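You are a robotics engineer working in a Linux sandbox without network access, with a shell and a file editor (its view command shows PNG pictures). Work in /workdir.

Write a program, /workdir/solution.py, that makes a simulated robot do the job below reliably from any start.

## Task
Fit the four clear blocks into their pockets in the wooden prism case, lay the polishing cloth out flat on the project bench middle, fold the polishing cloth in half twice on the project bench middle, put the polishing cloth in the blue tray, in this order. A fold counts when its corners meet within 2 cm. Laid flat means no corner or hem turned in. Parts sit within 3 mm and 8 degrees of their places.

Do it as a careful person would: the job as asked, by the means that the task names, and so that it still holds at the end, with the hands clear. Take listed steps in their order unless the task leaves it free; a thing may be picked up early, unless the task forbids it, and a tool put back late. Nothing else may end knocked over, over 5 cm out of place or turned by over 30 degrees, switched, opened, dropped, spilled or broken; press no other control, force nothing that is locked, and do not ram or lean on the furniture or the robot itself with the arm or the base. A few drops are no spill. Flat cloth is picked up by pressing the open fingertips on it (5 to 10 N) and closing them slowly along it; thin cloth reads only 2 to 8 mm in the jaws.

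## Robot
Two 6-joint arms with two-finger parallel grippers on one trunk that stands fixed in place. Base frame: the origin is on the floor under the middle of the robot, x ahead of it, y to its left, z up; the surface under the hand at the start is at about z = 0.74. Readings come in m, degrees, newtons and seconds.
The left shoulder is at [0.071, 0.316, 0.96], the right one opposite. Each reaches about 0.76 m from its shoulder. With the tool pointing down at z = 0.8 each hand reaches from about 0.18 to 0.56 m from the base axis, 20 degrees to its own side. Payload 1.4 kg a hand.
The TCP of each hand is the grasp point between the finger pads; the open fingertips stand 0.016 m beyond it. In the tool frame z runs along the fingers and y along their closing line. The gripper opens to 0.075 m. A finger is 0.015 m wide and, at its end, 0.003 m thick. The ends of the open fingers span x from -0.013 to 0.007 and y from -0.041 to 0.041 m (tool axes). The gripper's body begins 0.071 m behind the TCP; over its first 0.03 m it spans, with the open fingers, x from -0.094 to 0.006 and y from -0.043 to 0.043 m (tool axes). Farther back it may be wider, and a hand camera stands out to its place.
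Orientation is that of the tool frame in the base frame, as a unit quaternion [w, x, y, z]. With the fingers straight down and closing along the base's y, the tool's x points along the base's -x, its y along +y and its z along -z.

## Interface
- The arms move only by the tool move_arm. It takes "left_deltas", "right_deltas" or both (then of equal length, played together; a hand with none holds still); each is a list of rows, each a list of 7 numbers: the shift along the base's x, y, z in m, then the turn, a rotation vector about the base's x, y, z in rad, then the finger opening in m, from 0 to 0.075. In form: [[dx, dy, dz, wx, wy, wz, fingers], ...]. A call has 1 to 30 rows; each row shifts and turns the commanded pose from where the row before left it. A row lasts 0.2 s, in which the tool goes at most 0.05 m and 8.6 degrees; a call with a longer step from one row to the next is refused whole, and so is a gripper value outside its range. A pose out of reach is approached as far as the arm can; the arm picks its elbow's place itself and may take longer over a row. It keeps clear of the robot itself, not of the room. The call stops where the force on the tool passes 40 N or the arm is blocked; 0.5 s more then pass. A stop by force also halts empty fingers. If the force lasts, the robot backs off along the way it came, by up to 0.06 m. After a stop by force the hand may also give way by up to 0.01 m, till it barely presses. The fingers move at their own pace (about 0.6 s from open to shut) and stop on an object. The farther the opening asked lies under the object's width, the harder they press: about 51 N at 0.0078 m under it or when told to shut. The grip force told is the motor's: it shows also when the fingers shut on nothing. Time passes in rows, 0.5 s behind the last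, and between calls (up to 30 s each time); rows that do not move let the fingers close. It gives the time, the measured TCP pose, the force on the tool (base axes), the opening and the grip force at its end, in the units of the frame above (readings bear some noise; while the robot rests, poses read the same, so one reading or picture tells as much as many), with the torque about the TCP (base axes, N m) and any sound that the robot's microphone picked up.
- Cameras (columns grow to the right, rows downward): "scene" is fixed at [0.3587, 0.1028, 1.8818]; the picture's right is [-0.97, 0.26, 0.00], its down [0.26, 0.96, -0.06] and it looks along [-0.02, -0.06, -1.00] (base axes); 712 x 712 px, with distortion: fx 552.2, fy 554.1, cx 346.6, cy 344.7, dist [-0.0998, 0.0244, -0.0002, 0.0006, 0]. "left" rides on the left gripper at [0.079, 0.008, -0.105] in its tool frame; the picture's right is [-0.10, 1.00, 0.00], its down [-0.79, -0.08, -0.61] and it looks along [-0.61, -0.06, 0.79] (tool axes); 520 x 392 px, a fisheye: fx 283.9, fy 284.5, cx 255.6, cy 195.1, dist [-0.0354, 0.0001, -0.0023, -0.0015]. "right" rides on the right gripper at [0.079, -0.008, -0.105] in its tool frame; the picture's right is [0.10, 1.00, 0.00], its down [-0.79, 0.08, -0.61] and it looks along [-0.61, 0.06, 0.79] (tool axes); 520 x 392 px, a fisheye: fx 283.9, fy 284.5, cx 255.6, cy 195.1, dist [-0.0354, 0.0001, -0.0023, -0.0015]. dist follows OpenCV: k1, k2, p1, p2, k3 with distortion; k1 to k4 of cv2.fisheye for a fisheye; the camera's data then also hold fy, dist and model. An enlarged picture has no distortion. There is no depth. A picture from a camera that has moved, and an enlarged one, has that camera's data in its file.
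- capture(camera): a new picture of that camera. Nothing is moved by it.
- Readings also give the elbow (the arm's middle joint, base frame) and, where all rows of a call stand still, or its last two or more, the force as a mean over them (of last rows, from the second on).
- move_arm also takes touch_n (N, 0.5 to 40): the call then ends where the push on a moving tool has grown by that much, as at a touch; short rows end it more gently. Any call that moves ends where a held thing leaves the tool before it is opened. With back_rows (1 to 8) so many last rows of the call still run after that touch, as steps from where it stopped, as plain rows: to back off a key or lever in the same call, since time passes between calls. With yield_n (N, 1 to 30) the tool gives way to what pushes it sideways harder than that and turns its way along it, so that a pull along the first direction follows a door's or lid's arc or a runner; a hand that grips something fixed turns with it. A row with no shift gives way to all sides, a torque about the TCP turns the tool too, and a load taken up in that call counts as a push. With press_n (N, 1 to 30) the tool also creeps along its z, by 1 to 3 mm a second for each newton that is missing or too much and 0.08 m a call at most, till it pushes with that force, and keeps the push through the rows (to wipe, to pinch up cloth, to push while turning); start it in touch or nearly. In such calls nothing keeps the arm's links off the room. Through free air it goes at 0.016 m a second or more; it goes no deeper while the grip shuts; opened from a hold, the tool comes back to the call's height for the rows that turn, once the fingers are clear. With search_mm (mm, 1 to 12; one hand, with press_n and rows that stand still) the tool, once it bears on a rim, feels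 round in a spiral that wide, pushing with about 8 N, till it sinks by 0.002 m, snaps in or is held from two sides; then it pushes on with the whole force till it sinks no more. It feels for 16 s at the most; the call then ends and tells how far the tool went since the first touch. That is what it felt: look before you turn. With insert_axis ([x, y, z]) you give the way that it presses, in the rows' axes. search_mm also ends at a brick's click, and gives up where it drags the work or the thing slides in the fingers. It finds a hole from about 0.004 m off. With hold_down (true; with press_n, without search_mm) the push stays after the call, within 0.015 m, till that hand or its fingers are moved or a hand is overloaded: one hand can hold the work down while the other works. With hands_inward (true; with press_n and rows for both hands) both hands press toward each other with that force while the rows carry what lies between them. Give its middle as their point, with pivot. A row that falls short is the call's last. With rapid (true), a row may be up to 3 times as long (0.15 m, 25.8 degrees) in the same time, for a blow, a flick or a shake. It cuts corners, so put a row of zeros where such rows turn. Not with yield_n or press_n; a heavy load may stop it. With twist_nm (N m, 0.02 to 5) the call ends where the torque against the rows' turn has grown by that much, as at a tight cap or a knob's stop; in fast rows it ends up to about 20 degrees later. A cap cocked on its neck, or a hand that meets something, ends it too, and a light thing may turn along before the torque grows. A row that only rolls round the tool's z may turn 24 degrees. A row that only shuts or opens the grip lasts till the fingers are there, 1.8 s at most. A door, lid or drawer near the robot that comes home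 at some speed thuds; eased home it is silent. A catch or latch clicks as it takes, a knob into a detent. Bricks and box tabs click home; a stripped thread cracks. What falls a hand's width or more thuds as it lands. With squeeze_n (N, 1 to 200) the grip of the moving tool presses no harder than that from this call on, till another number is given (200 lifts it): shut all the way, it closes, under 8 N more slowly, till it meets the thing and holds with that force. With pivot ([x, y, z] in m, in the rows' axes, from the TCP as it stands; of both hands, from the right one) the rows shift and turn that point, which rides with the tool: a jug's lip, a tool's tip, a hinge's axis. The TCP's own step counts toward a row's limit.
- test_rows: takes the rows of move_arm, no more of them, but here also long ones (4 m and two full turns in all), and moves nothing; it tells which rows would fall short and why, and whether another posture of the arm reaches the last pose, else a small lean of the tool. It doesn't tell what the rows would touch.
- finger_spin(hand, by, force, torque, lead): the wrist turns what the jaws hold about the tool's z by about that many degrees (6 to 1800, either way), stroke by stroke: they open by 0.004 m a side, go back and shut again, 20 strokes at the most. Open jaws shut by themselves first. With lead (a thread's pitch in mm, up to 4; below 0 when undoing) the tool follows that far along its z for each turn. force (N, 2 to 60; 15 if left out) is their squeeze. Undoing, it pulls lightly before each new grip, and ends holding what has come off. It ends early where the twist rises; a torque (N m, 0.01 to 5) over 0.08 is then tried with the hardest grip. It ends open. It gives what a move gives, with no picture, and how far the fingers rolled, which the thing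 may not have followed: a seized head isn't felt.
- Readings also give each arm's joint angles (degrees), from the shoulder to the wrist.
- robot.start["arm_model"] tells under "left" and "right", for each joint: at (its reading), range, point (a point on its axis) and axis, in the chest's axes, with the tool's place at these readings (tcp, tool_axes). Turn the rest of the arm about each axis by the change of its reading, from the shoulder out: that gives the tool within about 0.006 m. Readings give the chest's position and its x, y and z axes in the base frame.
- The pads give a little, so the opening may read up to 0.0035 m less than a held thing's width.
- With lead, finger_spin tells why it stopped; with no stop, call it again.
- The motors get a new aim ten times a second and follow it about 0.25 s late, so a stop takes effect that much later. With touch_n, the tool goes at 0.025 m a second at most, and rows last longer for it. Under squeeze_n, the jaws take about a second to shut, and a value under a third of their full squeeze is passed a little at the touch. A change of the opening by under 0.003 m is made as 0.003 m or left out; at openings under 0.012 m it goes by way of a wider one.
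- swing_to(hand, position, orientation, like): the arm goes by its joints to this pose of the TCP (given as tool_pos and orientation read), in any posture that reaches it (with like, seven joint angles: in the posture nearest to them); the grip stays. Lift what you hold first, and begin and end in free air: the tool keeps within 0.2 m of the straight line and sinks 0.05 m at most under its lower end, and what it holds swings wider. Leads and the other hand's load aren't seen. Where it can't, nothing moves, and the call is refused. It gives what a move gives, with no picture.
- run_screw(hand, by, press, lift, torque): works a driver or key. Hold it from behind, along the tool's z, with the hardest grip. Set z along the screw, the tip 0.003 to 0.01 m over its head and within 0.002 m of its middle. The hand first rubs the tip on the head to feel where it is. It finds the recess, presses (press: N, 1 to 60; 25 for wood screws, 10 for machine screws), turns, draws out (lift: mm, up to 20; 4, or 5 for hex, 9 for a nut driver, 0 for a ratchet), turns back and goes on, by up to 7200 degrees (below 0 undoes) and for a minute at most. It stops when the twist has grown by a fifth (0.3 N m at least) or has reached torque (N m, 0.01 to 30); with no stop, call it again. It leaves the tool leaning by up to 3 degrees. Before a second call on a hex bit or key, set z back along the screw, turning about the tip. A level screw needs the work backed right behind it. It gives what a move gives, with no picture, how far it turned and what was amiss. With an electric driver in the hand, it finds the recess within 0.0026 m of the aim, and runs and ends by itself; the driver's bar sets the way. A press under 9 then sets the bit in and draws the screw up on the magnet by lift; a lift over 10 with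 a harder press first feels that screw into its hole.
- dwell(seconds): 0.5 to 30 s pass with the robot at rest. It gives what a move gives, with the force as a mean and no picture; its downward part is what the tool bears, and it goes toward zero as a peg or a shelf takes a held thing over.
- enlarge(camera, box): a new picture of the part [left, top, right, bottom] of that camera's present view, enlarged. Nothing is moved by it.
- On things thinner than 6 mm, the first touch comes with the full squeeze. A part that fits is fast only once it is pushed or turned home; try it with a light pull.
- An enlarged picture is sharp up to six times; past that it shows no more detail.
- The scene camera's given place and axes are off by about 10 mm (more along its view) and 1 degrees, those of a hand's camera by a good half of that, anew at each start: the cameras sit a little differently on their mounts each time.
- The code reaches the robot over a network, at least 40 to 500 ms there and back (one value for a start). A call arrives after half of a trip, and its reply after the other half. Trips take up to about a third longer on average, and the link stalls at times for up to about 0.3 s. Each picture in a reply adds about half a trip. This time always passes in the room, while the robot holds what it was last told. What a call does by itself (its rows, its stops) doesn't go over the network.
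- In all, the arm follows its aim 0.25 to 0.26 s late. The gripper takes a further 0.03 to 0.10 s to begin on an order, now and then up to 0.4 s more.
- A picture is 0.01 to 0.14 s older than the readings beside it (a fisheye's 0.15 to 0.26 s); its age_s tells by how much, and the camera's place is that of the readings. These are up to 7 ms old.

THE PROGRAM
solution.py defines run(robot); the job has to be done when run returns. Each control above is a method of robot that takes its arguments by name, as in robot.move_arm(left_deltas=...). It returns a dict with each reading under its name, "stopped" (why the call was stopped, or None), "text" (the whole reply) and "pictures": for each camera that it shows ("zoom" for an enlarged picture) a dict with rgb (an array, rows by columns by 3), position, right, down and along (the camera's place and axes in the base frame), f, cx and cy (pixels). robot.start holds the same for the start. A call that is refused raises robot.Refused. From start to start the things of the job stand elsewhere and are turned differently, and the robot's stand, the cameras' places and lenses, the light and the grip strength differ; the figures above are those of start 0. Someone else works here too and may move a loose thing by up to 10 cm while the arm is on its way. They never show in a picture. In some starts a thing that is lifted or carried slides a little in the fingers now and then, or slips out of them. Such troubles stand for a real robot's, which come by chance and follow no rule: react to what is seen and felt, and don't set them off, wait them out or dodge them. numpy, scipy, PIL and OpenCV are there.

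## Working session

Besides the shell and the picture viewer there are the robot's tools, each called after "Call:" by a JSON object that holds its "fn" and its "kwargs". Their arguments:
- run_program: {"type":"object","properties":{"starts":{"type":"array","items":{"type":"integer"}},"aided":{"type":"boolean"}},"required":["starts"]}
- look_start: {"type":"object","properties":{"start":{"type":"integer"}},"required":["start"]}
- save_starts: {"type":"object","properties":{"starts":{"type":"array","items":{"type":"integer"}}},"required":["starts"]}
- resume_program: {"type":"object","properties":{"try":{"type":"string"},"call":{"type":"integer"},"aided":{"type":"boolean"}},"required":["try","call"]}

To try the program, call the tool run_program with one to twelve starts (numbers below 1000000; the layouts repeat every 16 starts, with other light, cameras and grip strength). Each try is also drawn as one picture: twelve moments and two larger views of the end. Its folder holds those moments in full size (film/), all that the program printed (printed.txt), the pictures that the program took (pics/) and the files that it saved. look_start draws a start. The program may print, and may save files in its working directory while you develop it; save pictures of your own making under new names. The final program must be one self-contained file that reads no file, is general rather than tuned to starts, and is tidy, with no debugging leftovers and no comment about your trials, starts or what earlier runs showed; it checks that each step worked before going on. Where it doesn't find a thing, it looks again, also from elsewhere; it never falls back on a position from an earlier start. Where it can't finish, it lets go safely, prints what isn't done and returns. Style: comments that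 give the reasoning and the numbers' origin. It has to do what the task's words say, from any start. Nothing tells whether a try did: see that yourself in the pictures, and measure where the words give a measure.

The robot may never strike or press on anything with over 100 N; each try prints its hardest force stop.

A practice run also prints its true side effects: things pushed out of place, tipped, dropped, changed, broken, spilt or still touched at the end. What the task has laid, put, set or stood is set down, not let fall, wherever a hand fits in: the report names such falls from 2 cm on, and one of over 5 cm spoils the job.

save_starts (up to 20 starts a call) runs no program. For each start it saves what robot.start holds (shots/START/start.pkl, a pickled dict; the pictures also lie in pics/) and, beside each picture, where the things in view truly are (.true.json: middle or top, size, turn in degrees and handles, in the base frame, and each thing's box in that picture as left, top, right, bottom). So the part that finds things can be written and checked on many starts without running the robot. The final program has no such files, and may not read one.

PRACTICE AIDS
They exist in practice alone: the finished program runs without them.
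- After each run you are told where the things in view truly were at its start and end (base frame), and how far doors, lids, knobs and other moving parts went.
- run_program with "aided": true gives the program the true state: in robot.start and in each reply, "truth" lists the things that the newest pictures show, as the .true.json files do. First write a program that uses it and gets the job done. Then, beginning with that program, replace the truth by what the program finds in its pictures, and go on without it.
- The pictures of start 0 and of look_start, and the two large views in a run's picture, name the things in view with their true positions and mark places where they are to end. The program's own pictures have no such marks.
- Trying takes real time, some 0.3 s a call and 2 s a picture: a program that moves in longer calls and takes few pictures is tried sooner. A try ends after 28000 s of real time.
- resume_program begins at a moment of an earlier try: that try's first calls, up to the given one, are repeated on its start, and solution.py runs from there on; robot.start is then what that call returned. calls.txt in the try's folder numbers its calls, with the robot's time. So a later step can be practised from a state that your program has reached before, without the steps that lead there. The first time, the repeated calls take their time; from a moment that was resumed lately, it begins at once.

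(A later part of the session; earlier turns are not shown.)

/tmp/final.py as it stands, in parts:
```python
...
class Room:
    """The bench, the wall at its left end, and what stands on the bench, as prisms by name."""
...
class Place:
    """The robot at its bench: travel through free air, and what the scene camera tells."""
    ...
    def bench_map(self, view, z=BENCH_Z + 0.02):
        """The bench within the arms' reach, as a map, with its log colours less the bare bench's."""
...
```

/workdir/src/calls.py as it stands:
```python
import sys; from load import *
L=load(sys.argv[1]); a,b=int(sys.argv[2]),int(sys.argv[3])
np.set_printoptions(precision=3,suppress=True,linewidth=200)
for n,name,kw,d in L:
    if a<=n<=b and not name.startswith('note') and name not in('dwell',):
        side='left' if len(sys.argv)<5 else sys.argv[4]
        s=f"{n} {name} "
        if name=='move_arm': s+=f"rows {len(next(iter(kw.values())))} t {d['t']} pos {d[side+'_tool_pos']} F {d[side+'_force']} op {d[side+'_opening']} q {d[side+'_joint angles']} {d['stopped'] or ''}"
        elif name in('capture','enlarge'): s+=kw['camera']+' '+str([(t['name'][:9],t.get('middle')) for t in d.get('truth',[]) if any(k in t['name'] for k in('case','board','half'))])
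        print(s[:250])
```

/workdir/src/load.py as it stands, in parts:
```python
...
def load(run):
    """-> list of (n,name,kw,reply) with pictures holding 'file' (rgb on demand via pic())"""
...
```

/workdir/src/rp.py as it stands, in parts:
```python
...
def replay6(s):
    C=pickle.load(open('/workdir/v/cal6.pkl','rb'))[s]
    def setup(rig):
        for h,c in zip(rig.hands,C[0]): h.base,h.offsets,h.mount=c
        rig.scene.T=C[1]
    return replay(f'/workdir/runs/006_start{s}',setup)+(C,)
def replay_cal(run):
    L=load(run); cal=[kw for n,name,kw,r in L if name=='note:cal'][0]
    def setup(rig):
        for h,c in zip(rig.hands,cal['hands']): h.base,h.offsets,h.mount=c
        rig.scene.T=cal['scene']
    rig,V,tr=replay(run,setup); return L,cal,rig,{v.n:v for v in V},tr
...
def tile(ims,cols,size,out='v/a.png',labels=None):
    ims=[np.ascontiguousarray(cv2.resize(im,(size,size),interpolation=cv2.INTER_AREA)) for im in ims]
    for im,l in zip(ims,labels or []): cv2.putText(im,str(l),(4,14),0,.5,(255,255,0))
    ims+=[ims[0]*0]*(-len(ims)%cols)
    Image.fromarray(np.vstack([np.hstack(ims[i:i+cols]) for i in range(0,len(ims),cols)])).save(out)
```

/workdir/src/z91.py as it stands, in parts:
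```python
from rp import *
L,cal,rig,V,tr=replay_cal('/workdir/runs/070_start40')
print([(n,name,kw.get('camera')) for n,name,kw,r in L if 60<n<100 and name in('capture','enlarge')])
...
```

View /workdir/v/a.png

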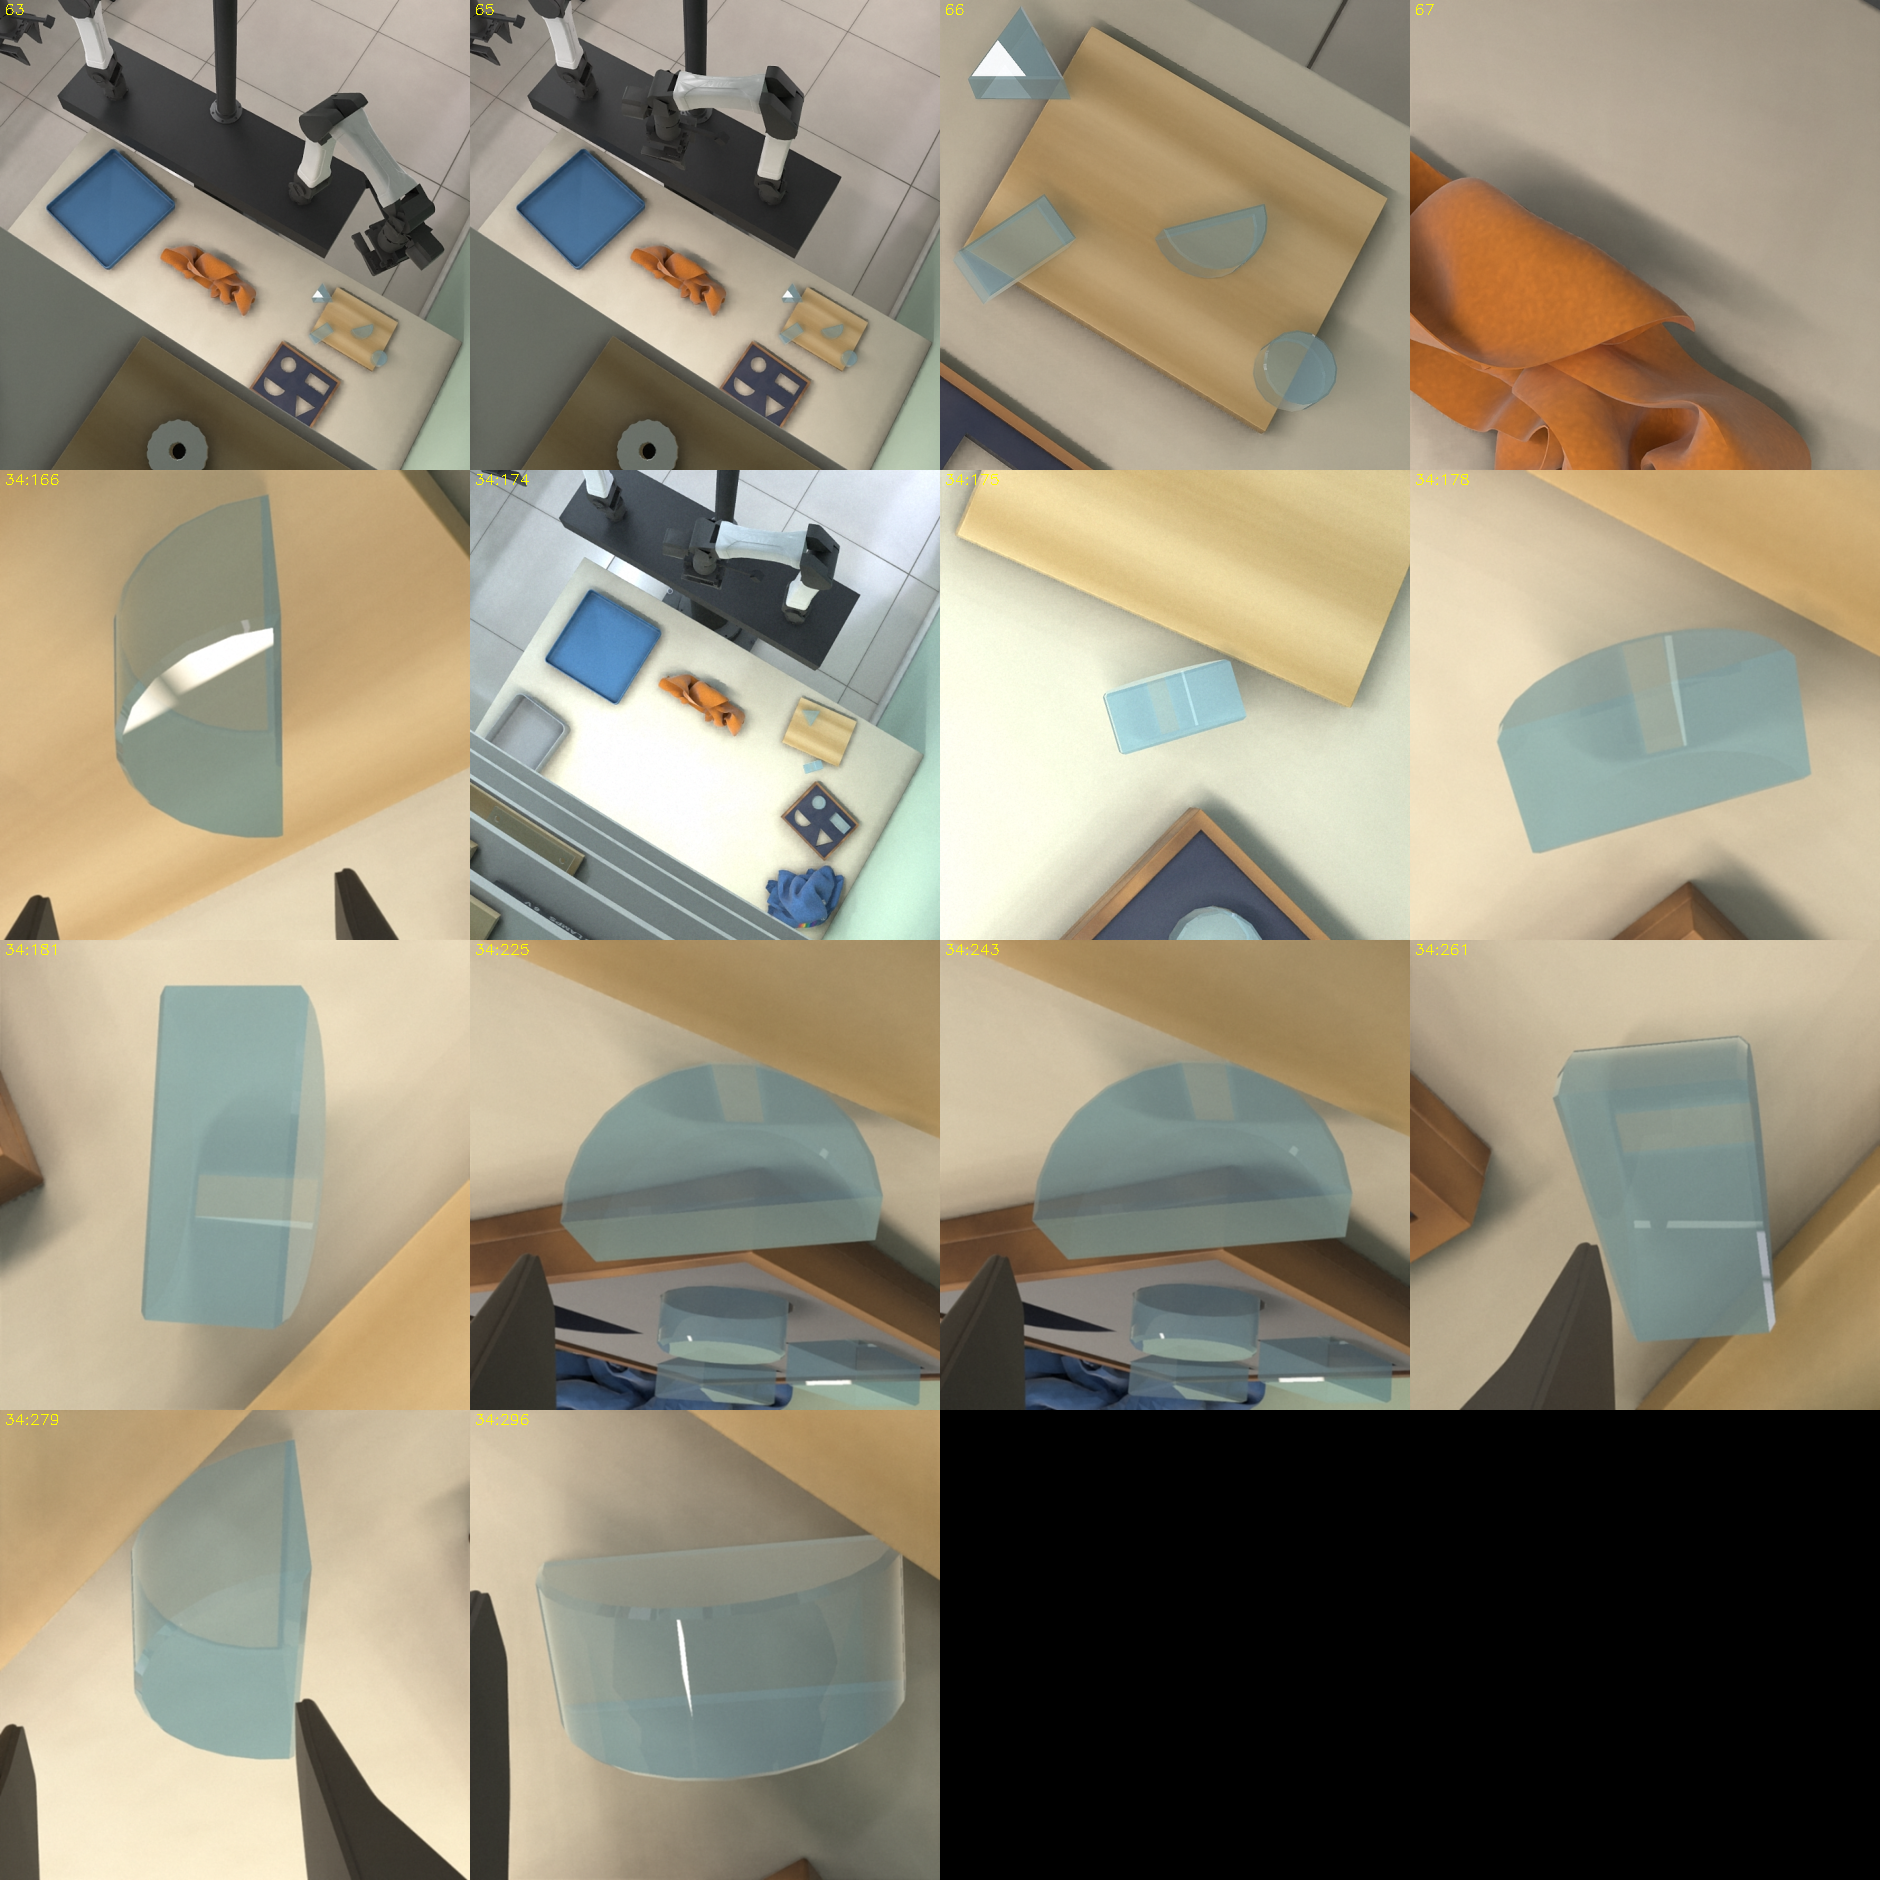

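```bash
cd /workdir/src && grep -n "def home_in" -A22 b_motion.py; grep -n "def move" -A14 b_motion.py; grep -n "def play" -A45 b_motion.py; for r in "147 156" "169 173" "225 229" "261 264" "279 282" "296 299"; do python3 calls.py ../runs/070_start34 $r left | cut -c1-260; echo; done
```

```text
209:    def home_in(self, hand, *poses, speed=0.06):
210-        """Moves through poses that lie along one way. While the joints keep their directions they keep
211-        their errors too, so what is missed at each pose is allowed for at the next. Gives that miss."""
212-        miss = np.zeros(3)
213-        for T in poses:
214-            if self.move(hand, shifted(T, -miss), speed=speed):
215-                break
216-            miss = np.clip(gap(hand.aim, hand.at)[:3], -0.004, 0.004)
217-        return miss
218-
219-    def set_grip(self, hand, opening, rows):
220-        """At the edge of the reach even a call that stands still may be cut short; the next starts from where the tool is."""
221-        for count in (rows, 1, 1):
222-            if not self.play({hand: [hand.aim] * count}, {hand: np.linspace(hand.grip, opening, count + 1)[1:]}):
223-                return
224-
225-    def look(self, hand=None, points=None):
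226-        """A new picture by a hand's camera, or by the scene camera; enlarged round any points given."""
227-        if hand is None:
228-            view = View(self.picture("scene", self.scene, self.scene.T, points))
229-            view.T = self.scene.T
230-            return view
231-        # A soft arm swings on after a move, and a picture is older than its readings. So the arm rests first.
202:    def move(self, hand, *poses, speed=0.2, grip=None, **options):
203-        """Straight moves through the poses."""
204-        way = []
205-        for T in poses:
206-            way += line(way[-1] if way else hand.aim, T, speed)
207-        return self.play({hand: eased(hand.aim, way)}, None if grip is None else {hand: grip}, **options)
208-
209-    def home_in(self, hand, *poses, speed=0.06):
210-        """Moves through poses that lie along one way. While the joints keep their directions they keep
211-        their errors too, so what is missed at each pose is allowed for at the next. Gives that miss."""
212-        miss = np.zeros(3)
213-        for T in poses:
214-            if self.move(hand, shifted(T, -miss), speed=speed):
215-                break
216-            miss = np.clip(gap(hand.aim, hand.at)[:3], -0.004, 0.004)
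175:    def play(self, ways, grips=None, **options):
176-        """Moves hands through lists of true poses, one a row. `grips` gives a hand one opening,
177-        or one for each row. Returns why the move was stopped, or None."""
178-        count = max(len(way) for way in ways.values())
179-        grips = {hand: np.clip(np.broadcast_to((grips or {}).get(hand, hand.grip), count), 0, OPEN) for hand in ways}
180-        done = 0
181-        while done < count:
182-            deltas, passed = {hand.side + "_deltas": [] for hand in ways}, {hand: [] for hand in ways}
183-            for i in range(done, done + math.ceil((count - done) / math.ceil((count - done) / 30))):
184-                for hand, way in ways.items():
185-                    step = gap(hand.command, hand.next_command(way[min(i, len(way) - 1)]))
186-                    step /= max(1, np.linalg.norm(step[:3]) / 0.0495, np.linalg.norm(step[3:]) / (8.5 * DEG))
187-                    hand.command, hand.grip = nudged(hand.command, step), float(grips[hand][i])
188-                    deltas[hand.side + "_deltas"].append([float(v) for v in step] + [hand.grip])
189-                    passed[hand].append((hand.command, hand.aim, hand.lead, hand.grip))
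190-                done = i + 1
191-            reply = self.note(self.robot.move_arm(**deltas, **options))
192-            short = re.search(r"(left|right) hand out of reach.*?row (\d+)", reply["text"])
193-            if reply["stopped"] or short:
194-                for hand in ways:
195-                    if short:       # the row that fell short was the call's last
196-                        hand.command, hand.aim, hand.lead, hand.grip = passed[hand][int(short[2]) - 1]
197-                    if not short or short[1] == hand.side:
198-                        hand.command, hand.aim, hand.lead = hand.reading, hand.at, np.zeros(6)
199-                return reply["stopped"] or "out of reach"
200-        return None
201-
202-    def move(self, hand, *poses, speed=0.2, grip=None, **options):
203-        """Straight moves through the poses."""
204-        way = []
205-        for T in poses:
206-            way += line(way[-1] if way else hand.aim, T, speed)
207-        return self.play({hand: eased(hand.aim, way)}, None if grip is None else {hand: grip}, **options)
208-
209-    def home_in(self, hand, *poses, speed=0.06):
210-        """Moves through poses that lie along one way. While the joints keep their directions they keep
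211-        their errors too, so what is missed at each pose is allowed for at the next. Gives that miss."""
212-        miss = np.zeros(3)
213-        for T in poses:
214-            if self.move(hand, shifted(T, -miss), speed=speed):
215-                break
216-            miss = np.clip(gap(hand.aim, hand.at)[:3], -0.004, 0.004)
217-        return miss
218-
219-    def set_grip(self, hand, opening, rows):
220-        """At the edge of the reach even a call that stands still may be cut short; the next starts from where the tool is."""
147 move_arm rows 3 t 303.0 pos [0.2911, 0.5766, 0.7854] F [-0.2, -0.4, 0.9] op 0.0269 q [-48.2, 34.5, 0.0, 105.2, 33.7, 88.6, -21.2] 
148 move_arm rows 25 t 308.8 pos [0.2963, 0.589, 0.7865] F [0.2, 0.5, 0.0] op 0.0269 q [-54.3, 33.3, 0.0, 106.9, 39.6, 97.0, 95.2] 
149 move_arm rows 2 t 309.9 pos [0.2959, 0.589, 0.7858] F [0.2, 0.4, 0.9] op 0.0367 q [-54.3, 33.3, 0.0, 107.1, 39.4, 97.0, 95.2] 
150 move_arm rows 7 t 312.1 pos [0.2984, 0.5867, 0.8888] F [0.2, -0.8, -1.0] op 0.0367 q [-53.9, 23.1, 0.0, 96.7, 59.8, 96.9, 95.8] 
151 move_arm rows 18 t 316.5 pos [0.3416, 0.221, 0.9368] F [1.1, 0.6, 0.6] op 0.0367 q [11.3, 10.8, 0.0, 102.1, 65.7, 92.3, 41.8] 
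152 move_arm rows 18 t 320.8 pos [0.1227, 0.0837, 0.9849] F [0.4, -1.2, -0.8] op 0.0367 q [73.1, -2.3, 0.0, 105.5, 75.0, 88.5, -2.1] 
153 capture scene []
154 enlarge scene []
155 enlarge scene []
156 move_arm rows 23 t 327.9 pos [0.2878, 0.5748, 0.8818] F [0.0, -2.0, -0.1] op 0.0749 q [-49.8, 25.7, 0.0, 94.8, 53.6, 91.4, 0.9] 

169 move_arm rows 3 t 355.3 pos [0.2926, 0.5925, 0.7853] F [-0.6, 0.4, 1.5] op 0.0266 q [-57.8, 33.3, 0.0, 108.2, 36.5, 61.5, -88.2] 
170 move_arm rows 24 t 358.9 pos [0.4027, 0.6182, 0.8267] F [-0.9, 0.6, 0.2] op 0.018 q [-42.4, 47.3, 0.0, 72.0, 49.0, 84.3, -27.2] stopped in row 12 (left hand): the held thing left the tool; the commanded pose is now the measured one
171 move_arm rows 2 t 360.1 pos [0.402, 0.6192, 0.8268] F [0.6, -0.9, -0.5] op 0.0353 q [-42.6, 47.3, 0.0, 72.0, 49.0, 84.3, -27.2] 
172 move_arm rows 7 t 362.2 pos [0.4029, 0.6162, 0.9239] F [-1.4, -1.9, -0.9] op 0.0353 q [-42.2, 44.6, 0.0, 54.6, 69.3, 84.4, -26.9] 
173 move_arm rows 28 t 368.6 pos [0.124, 0.084, 0.9852] F [1.1, -1.5, 1.0] op 0.0353 q [73.0, -2.0, 0.0, 105.2, 75.4, 88.7, -2.4] 

225 enlarge left []
226 move_arm rows 4 t 491.2 pos [0.3831, 0.5642, 0.776] F [-0.8, -0.5, 2.0] op 0.0718 q [-40.9, 28.6, 0.0, 131.9, -23.6, 88.0, 8.1] 
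227 move_arm rows 4 t 492.7 pos [0.3958, 0.5734, 0.7696] F [-0.6, 0.1, 2.3] op 0.0718 q [-40.5, 32.0, 0.0, 129.7, -26.6, 88.8, 8.5] 
228 move_arm rows 2 t 493.8 pos [0.3959, 0.5734, 0.7696] F [-1.4, -0.4, 1.8] op 0.0718 q [-40.5, 32.0, 0.0, 129.7, -26.6, 88.8, 8.5] 
229 move_arm rows 7 t 495.9 pos [0.3852, 0.5663, 0.862] F [-0.2, 0.5, -1.1] op 0.0718 q [-41.0, 14.2, 0.0, 125.7, -3.0, 88.0, 8.0] 

261 enlarge left []
262 move_arm rows 4 t 575.2 pos [0.397, 0.5644, 0.7664] F [0.0, -0.1, -0.6] op 0.0418 q [-39.4, 46.4, 0.0, 88.3, 46.4, 101.5, 97.2] 
263 move_arm rows 4 t 576.7 pos [0.3994, 0.5691, 0.7585] F [-2.5, -1.6, 3.2] op 0.0415 q [-39.7, 48.4, 0.0, 86.6, 46.2, 101.5, 97.0] 
264 move_arm rows 2 t 577.8 pos [0.3994, 0.5691, 0.7585] F [-2.2, -1.8, 2.8] op 0.0415 q [-39.7, 48.4, 0.0, 86.6, 46.3, 101.5, 97.0] 

279 enlarge left []
280 move_arm rows 4 t 616.7 pos [0.3868, 0.5645, 0.7712] F [-1.3, -0.3, 2.9] op 0.0437 q [-44.6, 42.4, 0.0, 96.0, 37.9, 61.3, -86.1] 
281 move_arm rows 4 t 618.2 pos [0.3877, 0.5653, 0.7697] F [-3.4, -0.1, 7.7] op 0.0439 q [-44.6, 43.7, 0.0, 93.9, 39.8, 61.3, -85.7] 
282 move_arm rows 2 t 619.3 pos [0.3877, 0.5653, 0.7697] F [-2.8, -1.2, 8.2] op 0.0439 q [-44.6, 43.7, 0.0, 93.9, 39.8, 61.4, -85.7] 

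296 enlarge left []
297 move_arm rows 4 t 655.9 pos [0.3927, 0.5568, 0.7696] F [2.8, 1.2, 5.3] op 0.0636 q [-38.6, 65.9, 0.0, 53.7, 70.1, 89.5, 6.8] 
298 move_arm rows 4 t 657.5 pos [0.3918, 0.5593, 0.7678] F [-0.9, -1.4, 8.3] op 0.0636 q [-38.9, 67.9, 0.0, 50.5, 72.3, 89.6, 6.9] 
299 move_arm rows 2 t 658.6 pos [0.3918, 0.5593, 0.7678] F [-1.0, -1.9, 9.1] op 0.0636 q [-38.8, 67.9, 0.0, 50.5, 72.4, 89.7, 6.9] 
```

```bash
cd /workdir/src && cat > z92.py <<'E'
from rp import *
import pickle
out=[]
for run in ['070_start40','070_start34','070_start42','070_start32','070_start46','070_start37']+[f'069_start{s}' for s in (16,18,24,26,30,31)]:
    try: L,cal,rig,V,tr=replay_cal('/workdir/runs/'+run)
    except Exception as e: print(run,e); continue
    ncal=[n for n,name,kw,r in L if name=='note:cal'][0]
    ns=[n for n,name,kw,r in L if name=='capture' and kw['camera']=='scene' and n>ncal][:1]
    place=Place.__new__(Place); place.rig=rig; place.room=Room(cal['front'],cal['left'])
    plan=place.bench_map(V[ns[0]])
    out.append((run,plan.logs,plan.xy,plan.seen,cal['front'],cal['left'],cal['things']))
pickle.dump(out,open('/workdir/v/maps.pkl','wb'))
ims=[]
for run,logs,xy,seen,*_ in out:
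    g=(logs[...,1]-logs[...,0]); im=cv2.applyColorMap(np.clip((g+0.1)/0.35*255,0,255).astype(np.uint8),cv2.COLORMAP_JET)[...,::-1]
    ims.append(np.ascontiguousarray(im.transpose(1,0,2)[::-1,::-1][:, :350]))
tile(ims,4,450,'/workdir/v/a.png',[o[0] for o in out])
E
time python3 z92.py
```

```text
real	0m58.982s
user	0m55.457s
sys	0m2.020s
```

View /workdir/v/a.png

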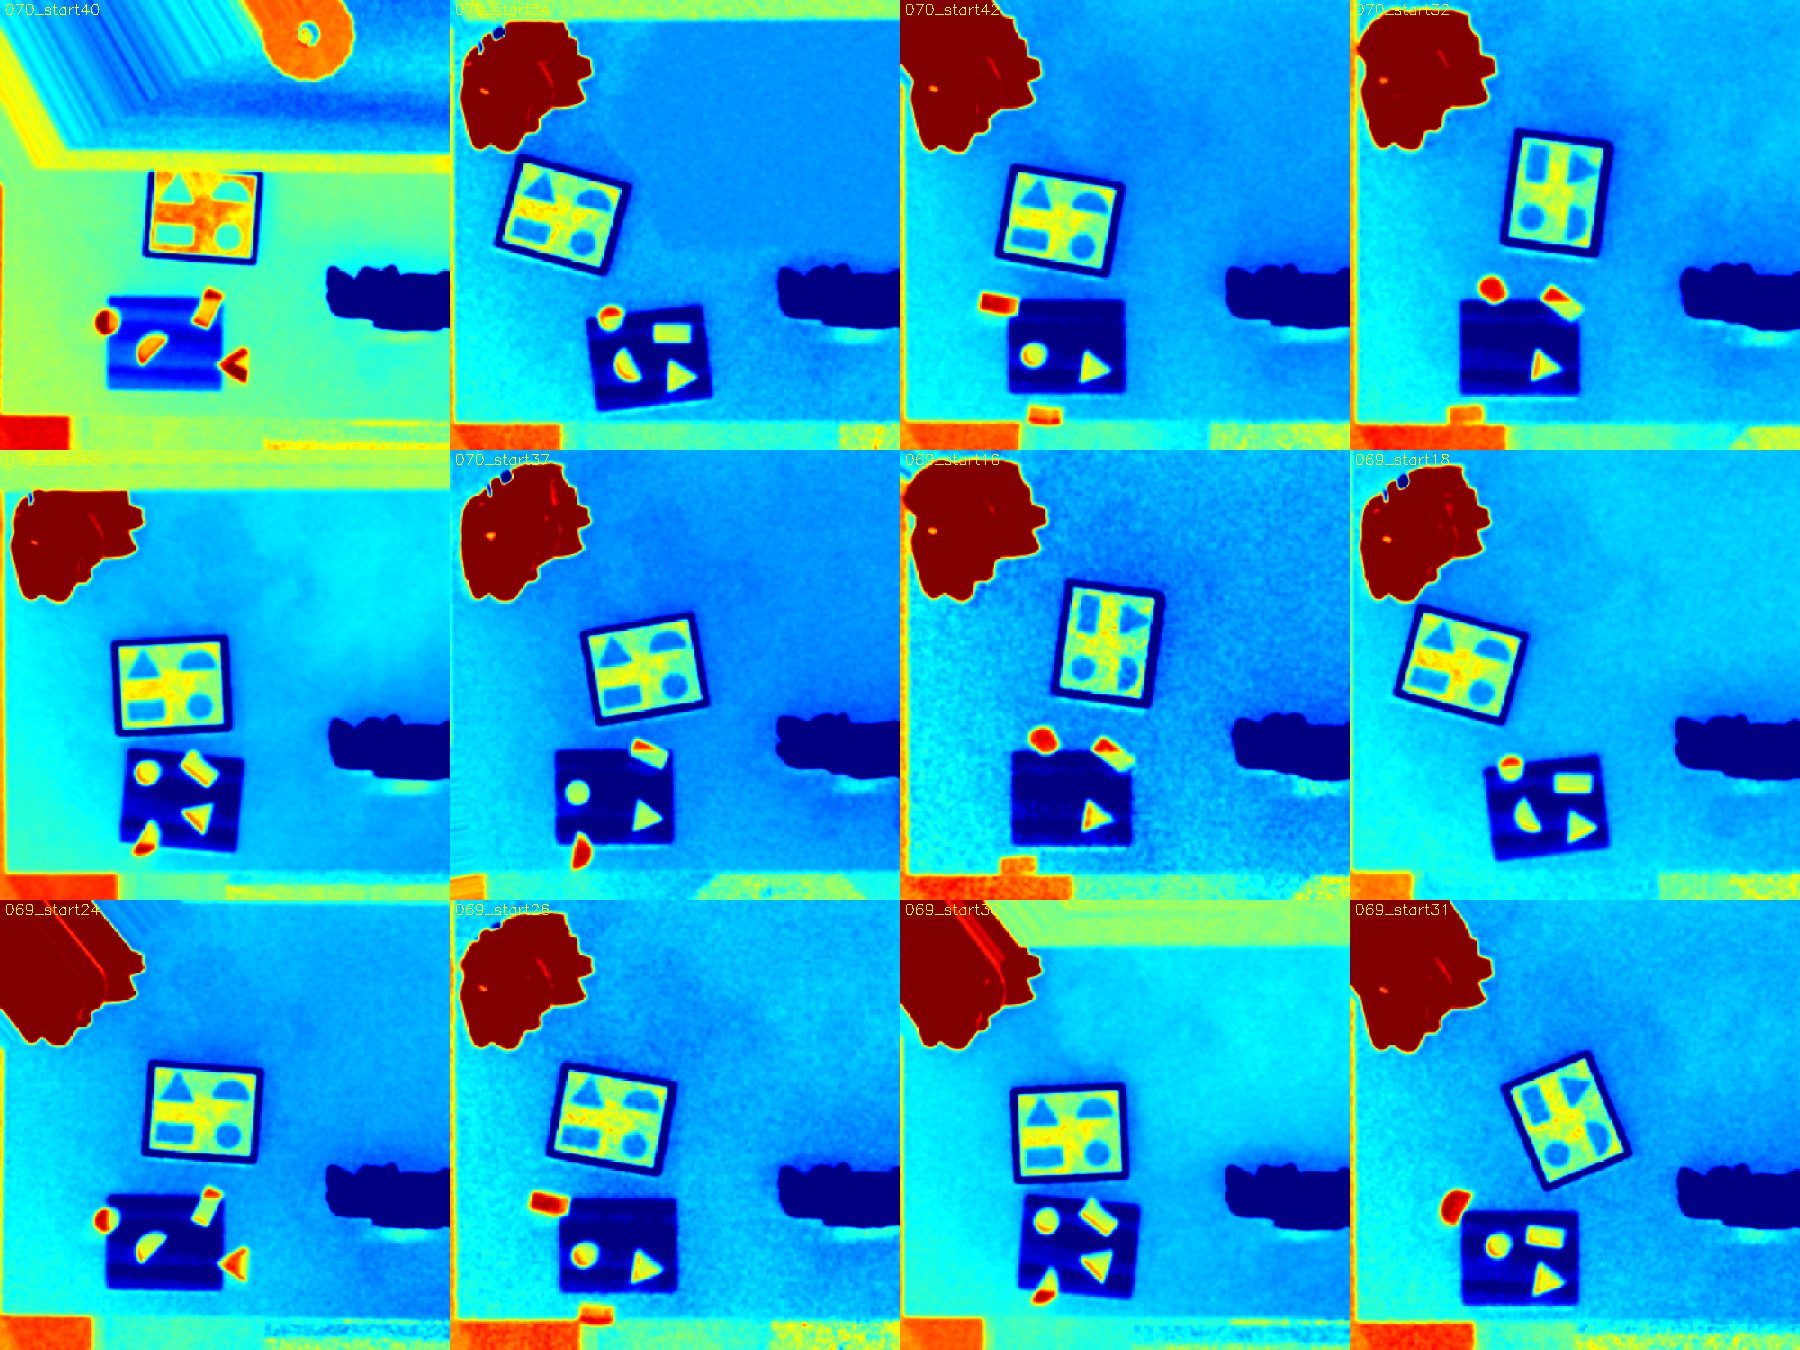

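```bash
cd /workdir/src && sed -n 95,174p b_motion.py; python3 - <<'E'
from load import *
import re
for s in (34,32,37,42,46):
    L=load(f'/workdir/runs/070_start{s}')
    for n,name,kw,r in L:
        if name=='move_arm' and n<240 and ('out of reach' in r['text'] or r['stopped']): print(s,n,[l for l in r['text'].split('\n') if 'row' in l][0][:330])
E
```

```text
        return self.pose_at(q - newtons * (heights[:6] - heights[6]) / 1e-4 / STIFFNESS)

    def next_command(self, T):
        """Takes T as the new aim. A joint's lead changes sides within about 0.15 degrees of travel."""
        q = self.joints(T)
        travel = q - self.joints(self.aim)
        limit = np.maximum(LAG, np.abs(self.lead) - np.abs(travel) / 4)
        self.lead = np.clip(self.lead + travel * LAG / (0.075 * DEG), -limit, limit)
        self.aim = T
        return forward(self.side, np.clip(q + self.lead, JOINT_LOW, JOINT_HIGH))


def space_between(first, second):
    return (cdist(first[0], second[0]) - first[1][:, None] - second[1]).min()


def between(A, B, share):
    return nudged(A, gap(A, B) * share)


def rows_needed(A, B, speed):
    """Rows last 0.2 s and may hold 0.05 m and 8.6 degrees; some of that is left for the lead."""
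    step = gap(A, B)
    return max(1, math.ceil(max(np.linalg.norm(step[:3]) / min(0.2 * speed, 0.04),
                                np.linalg.norm(step[3:]) / (7 * DEG)) - 1e-6))


def line(A, B, speed=0.2, rows=None):
    rows = rows or rows_needed(A, B, speed)
    return [between(A, B, (i + 1) / rows) for i in range(rows)]


def sweep(hand, A, B, speed=0.2):
    """A way from A to B that turns the wrist as the joints allow. The TCP swings round the shoulder;
    where that leaves the reach it follows the joints' own arc, but never goes lower."""
    qa, qb = hand.joints(A), hand.joints(B)
    shoulder = hand.shoulder * vec(1, 1, 0)
    a, b = (vec(np.linalg.norm(p[:2]), heading(p), p[2]) for p in (A[:3, 3] - shoulder, B[:3, 3] - shoulder))
    rows = rows_needed(A, B, speed)
    while True:
        shares = np.arange(1, rows + 1)[:, None] / rows
        arc = [hand.pose_at(q) for q in qa + (qb - qa) * shares]
        way = [pose(T[:3, :3], shoulder + along(azimuth) * radius + EZ * z)
               for T, (radius, azimuth, z) in zip(arc, a + (b - a) * shares)]
        if min(spare(hand.joints(T)) for T in way) < min(DEG, spare(qa), spare(qb)) - 1e-6:
            way = [raised(T, max(0, S[2, 3] - T[2, 3])) for T, S in zip(arc, way)]
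        if all(rows_needed(P, Q, speed) == 1 for P, Q in zip([A] + way, way)) or rows > 150:
            return way
        rows += 1 + rows // 8


def unhurried(hand, start, way):
    """The way with more rows where a joint would turn over 5 degrees in one, as near full stretch.
    The motors follow late, each by itself, and the tool would dip."""
    rows = []
    for A, B in zip([start] + way, way):
        rows += line(A, B, rows=int(np.abs(hand.joints(B) - hand.joints(A))[:4].max() / (5 * DEG)) + 1)
    return rows


def eased(start, way):
    """The way with its last row drawn out over three, so that the arm does not swing past."""
    before = way[-2] if len(way) > 1 else start
    return way[:-1] + [between(before, way[-1], share) for share in (0.62, 0.9, 1.0)]


class Rig:
    """The robot, moved and seen in true base coordinates as far as they are known."""

    def __init__(self, robot):
        self.robot = robot
        self.left, self.right = Hand("left", robot.start), Hand("right", robot.start)
        self.hands = (self.left, self.right)
        self.scene = View(robot.start["pictures"]["scene"])

    def note(self, reply):
        for hand in self.hands:
            hand.read(reply)
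        return reply

34 170 stopped in row 12 (left hand): the held thing left the tool; the commanded pose is now the measured one
34 219 left hand out of reach, approached as far as the arm can: row 1 (row 1: the arm is stretched; short by 0.0 m and 3.0 degrees)
32 139 stopped in row 11 (left hand): the arm was blocked; the commanded pose is now the measured one
32 157 left hand out of reach, approached as far as the arm can: row 6 (row 6: the arm is stretched; short by 0.007 m and 0.0 degrees)
32 158 stopped in row 14 (left hand): the arm was blocked; the commanded pose is now the measured one
```

Call:
{"fn": "save_starts", "kwargs": {"starts": [48,49,50,51,52,53,54,55,56,57,58,59,60,61,62,63,72,88,104,120]}}

```text
shots/48: start.pkl, pics/000_scene.true.json, pics/000_right.true.json, pics/000_left.true.json
shots/49: start.pkl, pics/000_scene.true.json, pics/000_right.true.json, pics/000_left.true.json
shots/50: start.pkl, pics/000_scene.true.json, pics/000_right.true.json, pics/000_left.true.json
shots/51: start.pkl, pics/000_scene.true.json, pics/000_right.true.json, pics/000_left.true.json
shots/52: start.pkl, pics/000_scene.true.json, pics/000_right.true.json, pics/000_left.true.json
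shots/53: start.pkl, pics/000_scene.true.json, pics/000_right.true.json, pics/000_left.true.json
shots/54: start.pkl, pics/000_scene.true.json, pics/000_right.true.json, pics/000_left.true.json
shots/55: start.pkl, pics/000_scene.true.json, pics/000_right.true.json, pics/000_left.true.json
shots/56: start.pkl, pics/000_scene.true.json, pics/000_right.true.json, pics/000_left.true.json
shots/57: start.pkl, pics/000_scene.true.json, pics/000_right.true.json, pics/000_left.true.json
shots/58: start.pkl, pics/000_scene.true.json, pics/000_right.true.json, pics/000_left.true.json
shots/59: start.pkl, pics/000_scene.true.json, pics/000_right.true.json, pics/000_left.true.json
shots/60: start.pkl, pics/000_scene.true.json, pics/000_right.true.json, pics/000_left.true.json
shots/61: start.pkl, pics/000_scene.true.json, pics/000_right.true.json, pics/000_left.true.json
shots/62: start.pkl, pics/000_scene.true.json, pics/000_right.true.json, pics/000_left.true.json
shots/63: start.pkl, pics/000_scene.true.json, pics/000_right.true.json, pics/000_left.true.json
shots/72: start.pkl, pics/000_scene.true.json, pics/000_right.true.json, pics/000_left.true.json
shots/88: start.pkl, pics/000_scene.true.json, pics/000_right.true.json, pics/000_left.true.json
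shots/104: start.pkl, pics/000_scene.true.json, pics/000_right.true.json, pics/000_left.true.json
shots/120: start.pkl, pics/000_scene.true.json, pics/000_right.true.json, pics/000_left.true.json
```

```bash
cd /workdir && ls shots | tr '\n' ' ' && python3 - <<'E'
import cv2,numpy as np,json,os
S=[48,49,50,51,52,53,54,55,56,57,58,59,60,61,62,63,72,88,104,120]
ims=[]
for s in S:
    im=cv2.resize(cv2.imread(f'shots/{s}/pics/000_scene.png'),(356,356),interpolation=cv2.INTER_AREA); j=json.load(open(f'shots/{s}/pics/000_scene.json'))
    cv2.putText(im,f"{s} {np.round(j.get('position',j.get('pos',[0])),2)}",(4,16),0,.5,(0,0,255),2); ims.append(im)
cv2.imwrite('v/a.png',np.vstack([np.hstack(ims[i:i+5]) for i in range(0,20,5)]))
E
cd src; sed -n 55,95p b_motion.py; python3 calls.py ../runs/070_start34 216 224 left | cut -c1-300;  python3 calls.py ../runs/070_start32 136 160 left | cut -c1-200
```

```text
0 1 10 104 11 12 120 13 14 15 2 3 4 48 49 5 50 51 52 53 54 55 56 57 58 59 6 60 61 62 63 7 72 8 88 9         """The joint angles, but for the offsets that calibration finds."""
        return self.motors - GEAR_PLAY * self.gear_side

    @property
    def at(self):
        return self.pose_at(self.links)

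    def pose_at(self, q):
        return self.base @ forward(self.side, q + self.offsets)

    def joints(self, T):
        return joints_for(self.side, inverse(self.base) @ T) - self.offsets

    def own_view(self, picture):
        """A picture just taken by this hand's camera, with the fingers and their rail masked."""
        view = View(picture)
        view.T, view.links = self.at @ self.mount, self.links
        view.blind = np.zeros(view.rgb.shape[:2], np.uint8)
        rail = np.array([[x, y, -0.056] for x in (0.006, -0.03) for y in np.linspace(-0.065, 0.065, 7)])
        for part in fingers_at(self.opening) + [np.r_[rail, rail - 0.05 * EZ]]:
            padded = (part[:, None] + 0.0012 * np.r_[np.eye(3), -np.eye(3)]).reshape(-1, 3)
            pixels = np.clip(view.project(apply(self.at, padded)), -2e4, 2e4)
            cv2.fillConvexPoly(view.blind, cv2.convexHull(np.round(pixels).astype(np.int32)), 1)
        view.blind[ndimage.binary_dilation(view.rgb.max(2) == 0, iterations=3)] = 1      # the lens's black corners
        return view

    def reaches(self, *poses, margin=2 * DEG):
        return all(spare(q) >= margin and self_clearance(q) > 0 for q in map(self.joints, poses))

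    def bulk(self, T):
        """The hand and forearm at T, as the middles and radii of balls that cover them."""
        frames = link_frames(self.joints(T))
        elbow, wrist, palm = (apply(frames[i], JOINT_POINTS[i + 1]) * vec(1, self.sign, 1) for i in (1, 2, 3))
        return (np.r_[apply(T, HAND_OUTLINE), np.linspace(elbow, wrist, 6), [palm]],
                np.r_[np.full(len(HAND_OUTLINE), 0.008), np.full(7, 0.05)])

    def pressing(self, T, newtons):
        """The aim at which fingertips that rest on the bench at T press straight down, without sliding."""
        q = self.joints(T)
        heights = vec(*(apply(self.pose_at(q + 1e-4 * e), TIP * EZ)[2] for e in [*np.eye(6), 0]))
        return self.pose_at(q - newtons * (heights[:6] - heights[6]) / 1e-4 / STIFFNESS)
216 move_arm rows 3 t 470.9 pos [0.5596, 0.7129, 0.7989] F [-2.7, -2.4, 0.1] op 0.0437 q [-42.3, 70.7, 0.0, 43.3, 23.8, 73.8, -22.5] 
217 move_arm rows 12 t 474.0 pos [0.5494, 0.7021, 0.7858] F [1.7, 1.5, 0.6] op 0.0437 q [-42.1, 66.7, 0.0, 54.1, 17.2, 74.1, -22.1] 
218 move_arm rows 6 t 475.9 pos [0.55, 0.7063, 0.7831] F [-2.4, -1.8, 3.4] op 0.0437 q [-42.4, 76.1, 0.0, 33.2, 34.4, 73.7, -22.0] 
219 move_arm rows 2 t 477.9 pos [0.5508, 0.7059, 0.7824] F [-0.6, -0.2, 0.8] op 0.0446 q [-42.4, 76.0, 0.0, 33.7, 33.8, 73.7, -22.1] 
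220 move_arm rows 1 t 478.8 pos [0.5514, 0.707, 0.7815] F [1.0, 1.2, 5.0] op 0.0516 q [-42.4, 72.2, 0.0, 42.6, 26.1, 73.5, -22.1] 
221 move_arm rows 5 t 480.5 pos [0.5427, 0.697, 0.7977] F [-0.5, -0.4, -0.9] op 0.0516 q [-42.3, 70.3, 0.0, 41.2, 32.8, 73.6, -22.1] 
222 move_arm rows 8 t 486.0 pos [0.3807, 0.5627, 0.8557] F [0.2, 0.9, -0.4] op 0.0718 q [-41.0, 13.8, 0.0, 128.1, -5.2, 88.1, 8.4] 
223 move_arm rows 4 t 487.6 pos [0.3783, 0.5658, 0.793] F [0.6, 0.3, 0.8] op 0.0718 q [-41.4, 24.9, 0.0, 131.7, -19.3, 88.2, 8.2] 
136 move_arm rows 6 t 264.7 pos [0.6337, 0.3296, 0.758] F [1.2, 0.0, 4.3] op 0.0437 q [-3.6, 77.3, 0.0, 31.0, 50.7, 85.8, -7.7] 
137 move_arm rows 2 t 266.5 pos [0.6484, 0.3309, 0.7709] F [0.4, 1.3, 4.0] op 0.0517 q [-3.5, 77.1, 0.0, 29.2, 49.2, 86.1, -7.9] 
138 move_arm rows 5 t 268.1 pos [0.6349, 0.3306, 0.7853] F [2.8, 0.0, -0.2] op 0.0517 q [-3.6, 78.8, 0.0, 21.7, 58.6, 86.1, -7.8] 
139 move_arm rows 11 t 275.9 pos [0.4189, 0.3606, 0.8604] F [-1.5, 0.2, -0.4] op 0.0437 q [-1.7, 15.4, 0.0, 117.2, 28.2, 118.2, 47.1] stopped in row 11 (left hand): the arm was blocked; the commanded 
140 move_arm rows 4 t 277.3 pos [0.4285, 0.3602, 0.8135] F [-1.7, 0.4, 0.5] op 0.0437 q [-1.5, 22.9, 0.0, 119.6, 18.1, 118.5, 47.6] 
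142 enlarge left []
143 move_arm rows 4 t 280.5 pos [0.4382, 0.3637, 0.7971] F [0.5, -0.1, 0.0] op 0.0437 q [-2.2, 26.4, 0.0, 119.0, 14.2, 117.8, 47.4] 
144 move_arm rows 4 t 281.9 pos [0.4377, 0.3648, 0.7785] F [-0.1, -0.8, 0.2] op 0.0437 q [-2.4, 29.0, 0.0, 120.7, 9.4, 117.7, 47.2] 
145 move_arm rows 3 t 283.6 pos [0.4362, 0.3647, 0.7771] F [0.2, -1.4, 1.9] op 0.0268 q [-2.5, 29.2, 0.0, 120.6, 9.6, 117.6, 47.2] 
146 move_arm rows 28 t 289.9 pos [0.666, 0.4016, 0.8162] F [1.9, -0.1, -1.3] op 0.0268 q [-11.5, 73.0, 0.0, 29.6, 45.7, 79.0, -13.1] 
148 enlarge left []
150 capture left []
151 move_arm rows 4 t 294.9 pos [0.6561, 0.4005, 0.7969] F [-1.5, -1.3, -0.3] op 0.0268 q [-13.0, 67.5, 0.0, 45.7, 34.3, 74.3, -11.9] 
152 move_arm rows 3 t 296.1 pos [0.6631, 0.4035, 0.7886] F [-1.9, -0.6, -0.3] op 0.0268 q [-13.2, 70.2, 0.0, 42.5, 34.2, 74.0, -12.1] 
153 move_arm rows 12 t 299.1 pos [0.6532, 0.4061, 0.7812] F [4.1, 0.2, 0.3] op 0.0268 q [-14.0, 66.8, 0.0, 51.2, 28.5, 72.6, -13.1] 
154 move_arm rows 7 t 301.1 pos [0.6559, 0.4024, 0.782] F [-3.3, -0.9, 4.3] op 0.0268 q [-12.2, 70.9, 0.0, 41.4, 37.0, 77.3, -14.3] 
155 move_arm rows 14 t 304.5 pos [0.6537, 0.4053, 0.7726] F [-1.0, -0.8, 2.2] op 0.0268 q [-12.3, 71.9, 0.0, 41.2, 36.8, 78.1, -14.2] 
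156 move_arm rows 2 t 306.0 pos [0.6514, 0.4046, 0.7697] F [2.5, 0.7, 1.6] op 0.0338 q [-12.3, 71.8, 0.0, 42.0, 36.5, 78.1, -13.8] 
157 move_arm rows 7 t 307.8 pos [0.641, 0.4024, 0.8311] F [1.6, 0.4, -0.7] op 0.0338 q [-12.3, 76.4, 0.0, 17.5, 60.6, 78.1, -13.8] 
158 move_arm rows 14 t 316.5 pos [0.2653, 0.4997, 0.8551] F [-0.8, -0.9, -1.6] op 0.072 q [-53.8, -1.9, 0.0, 138.8, 20.8, 63.3, -43.3] stopped in row 14 (left hand): the arm was blocked; the commanded
159 move_arm rows 4 t 317.9 pos [0.2591, 0.5027, 0.7876] F [-0.4, -0.9, -0.7] op 0.072 q [-54.4, 11.3, 0.0, 144.0, 4.5, 64.7, -43.7] 
```

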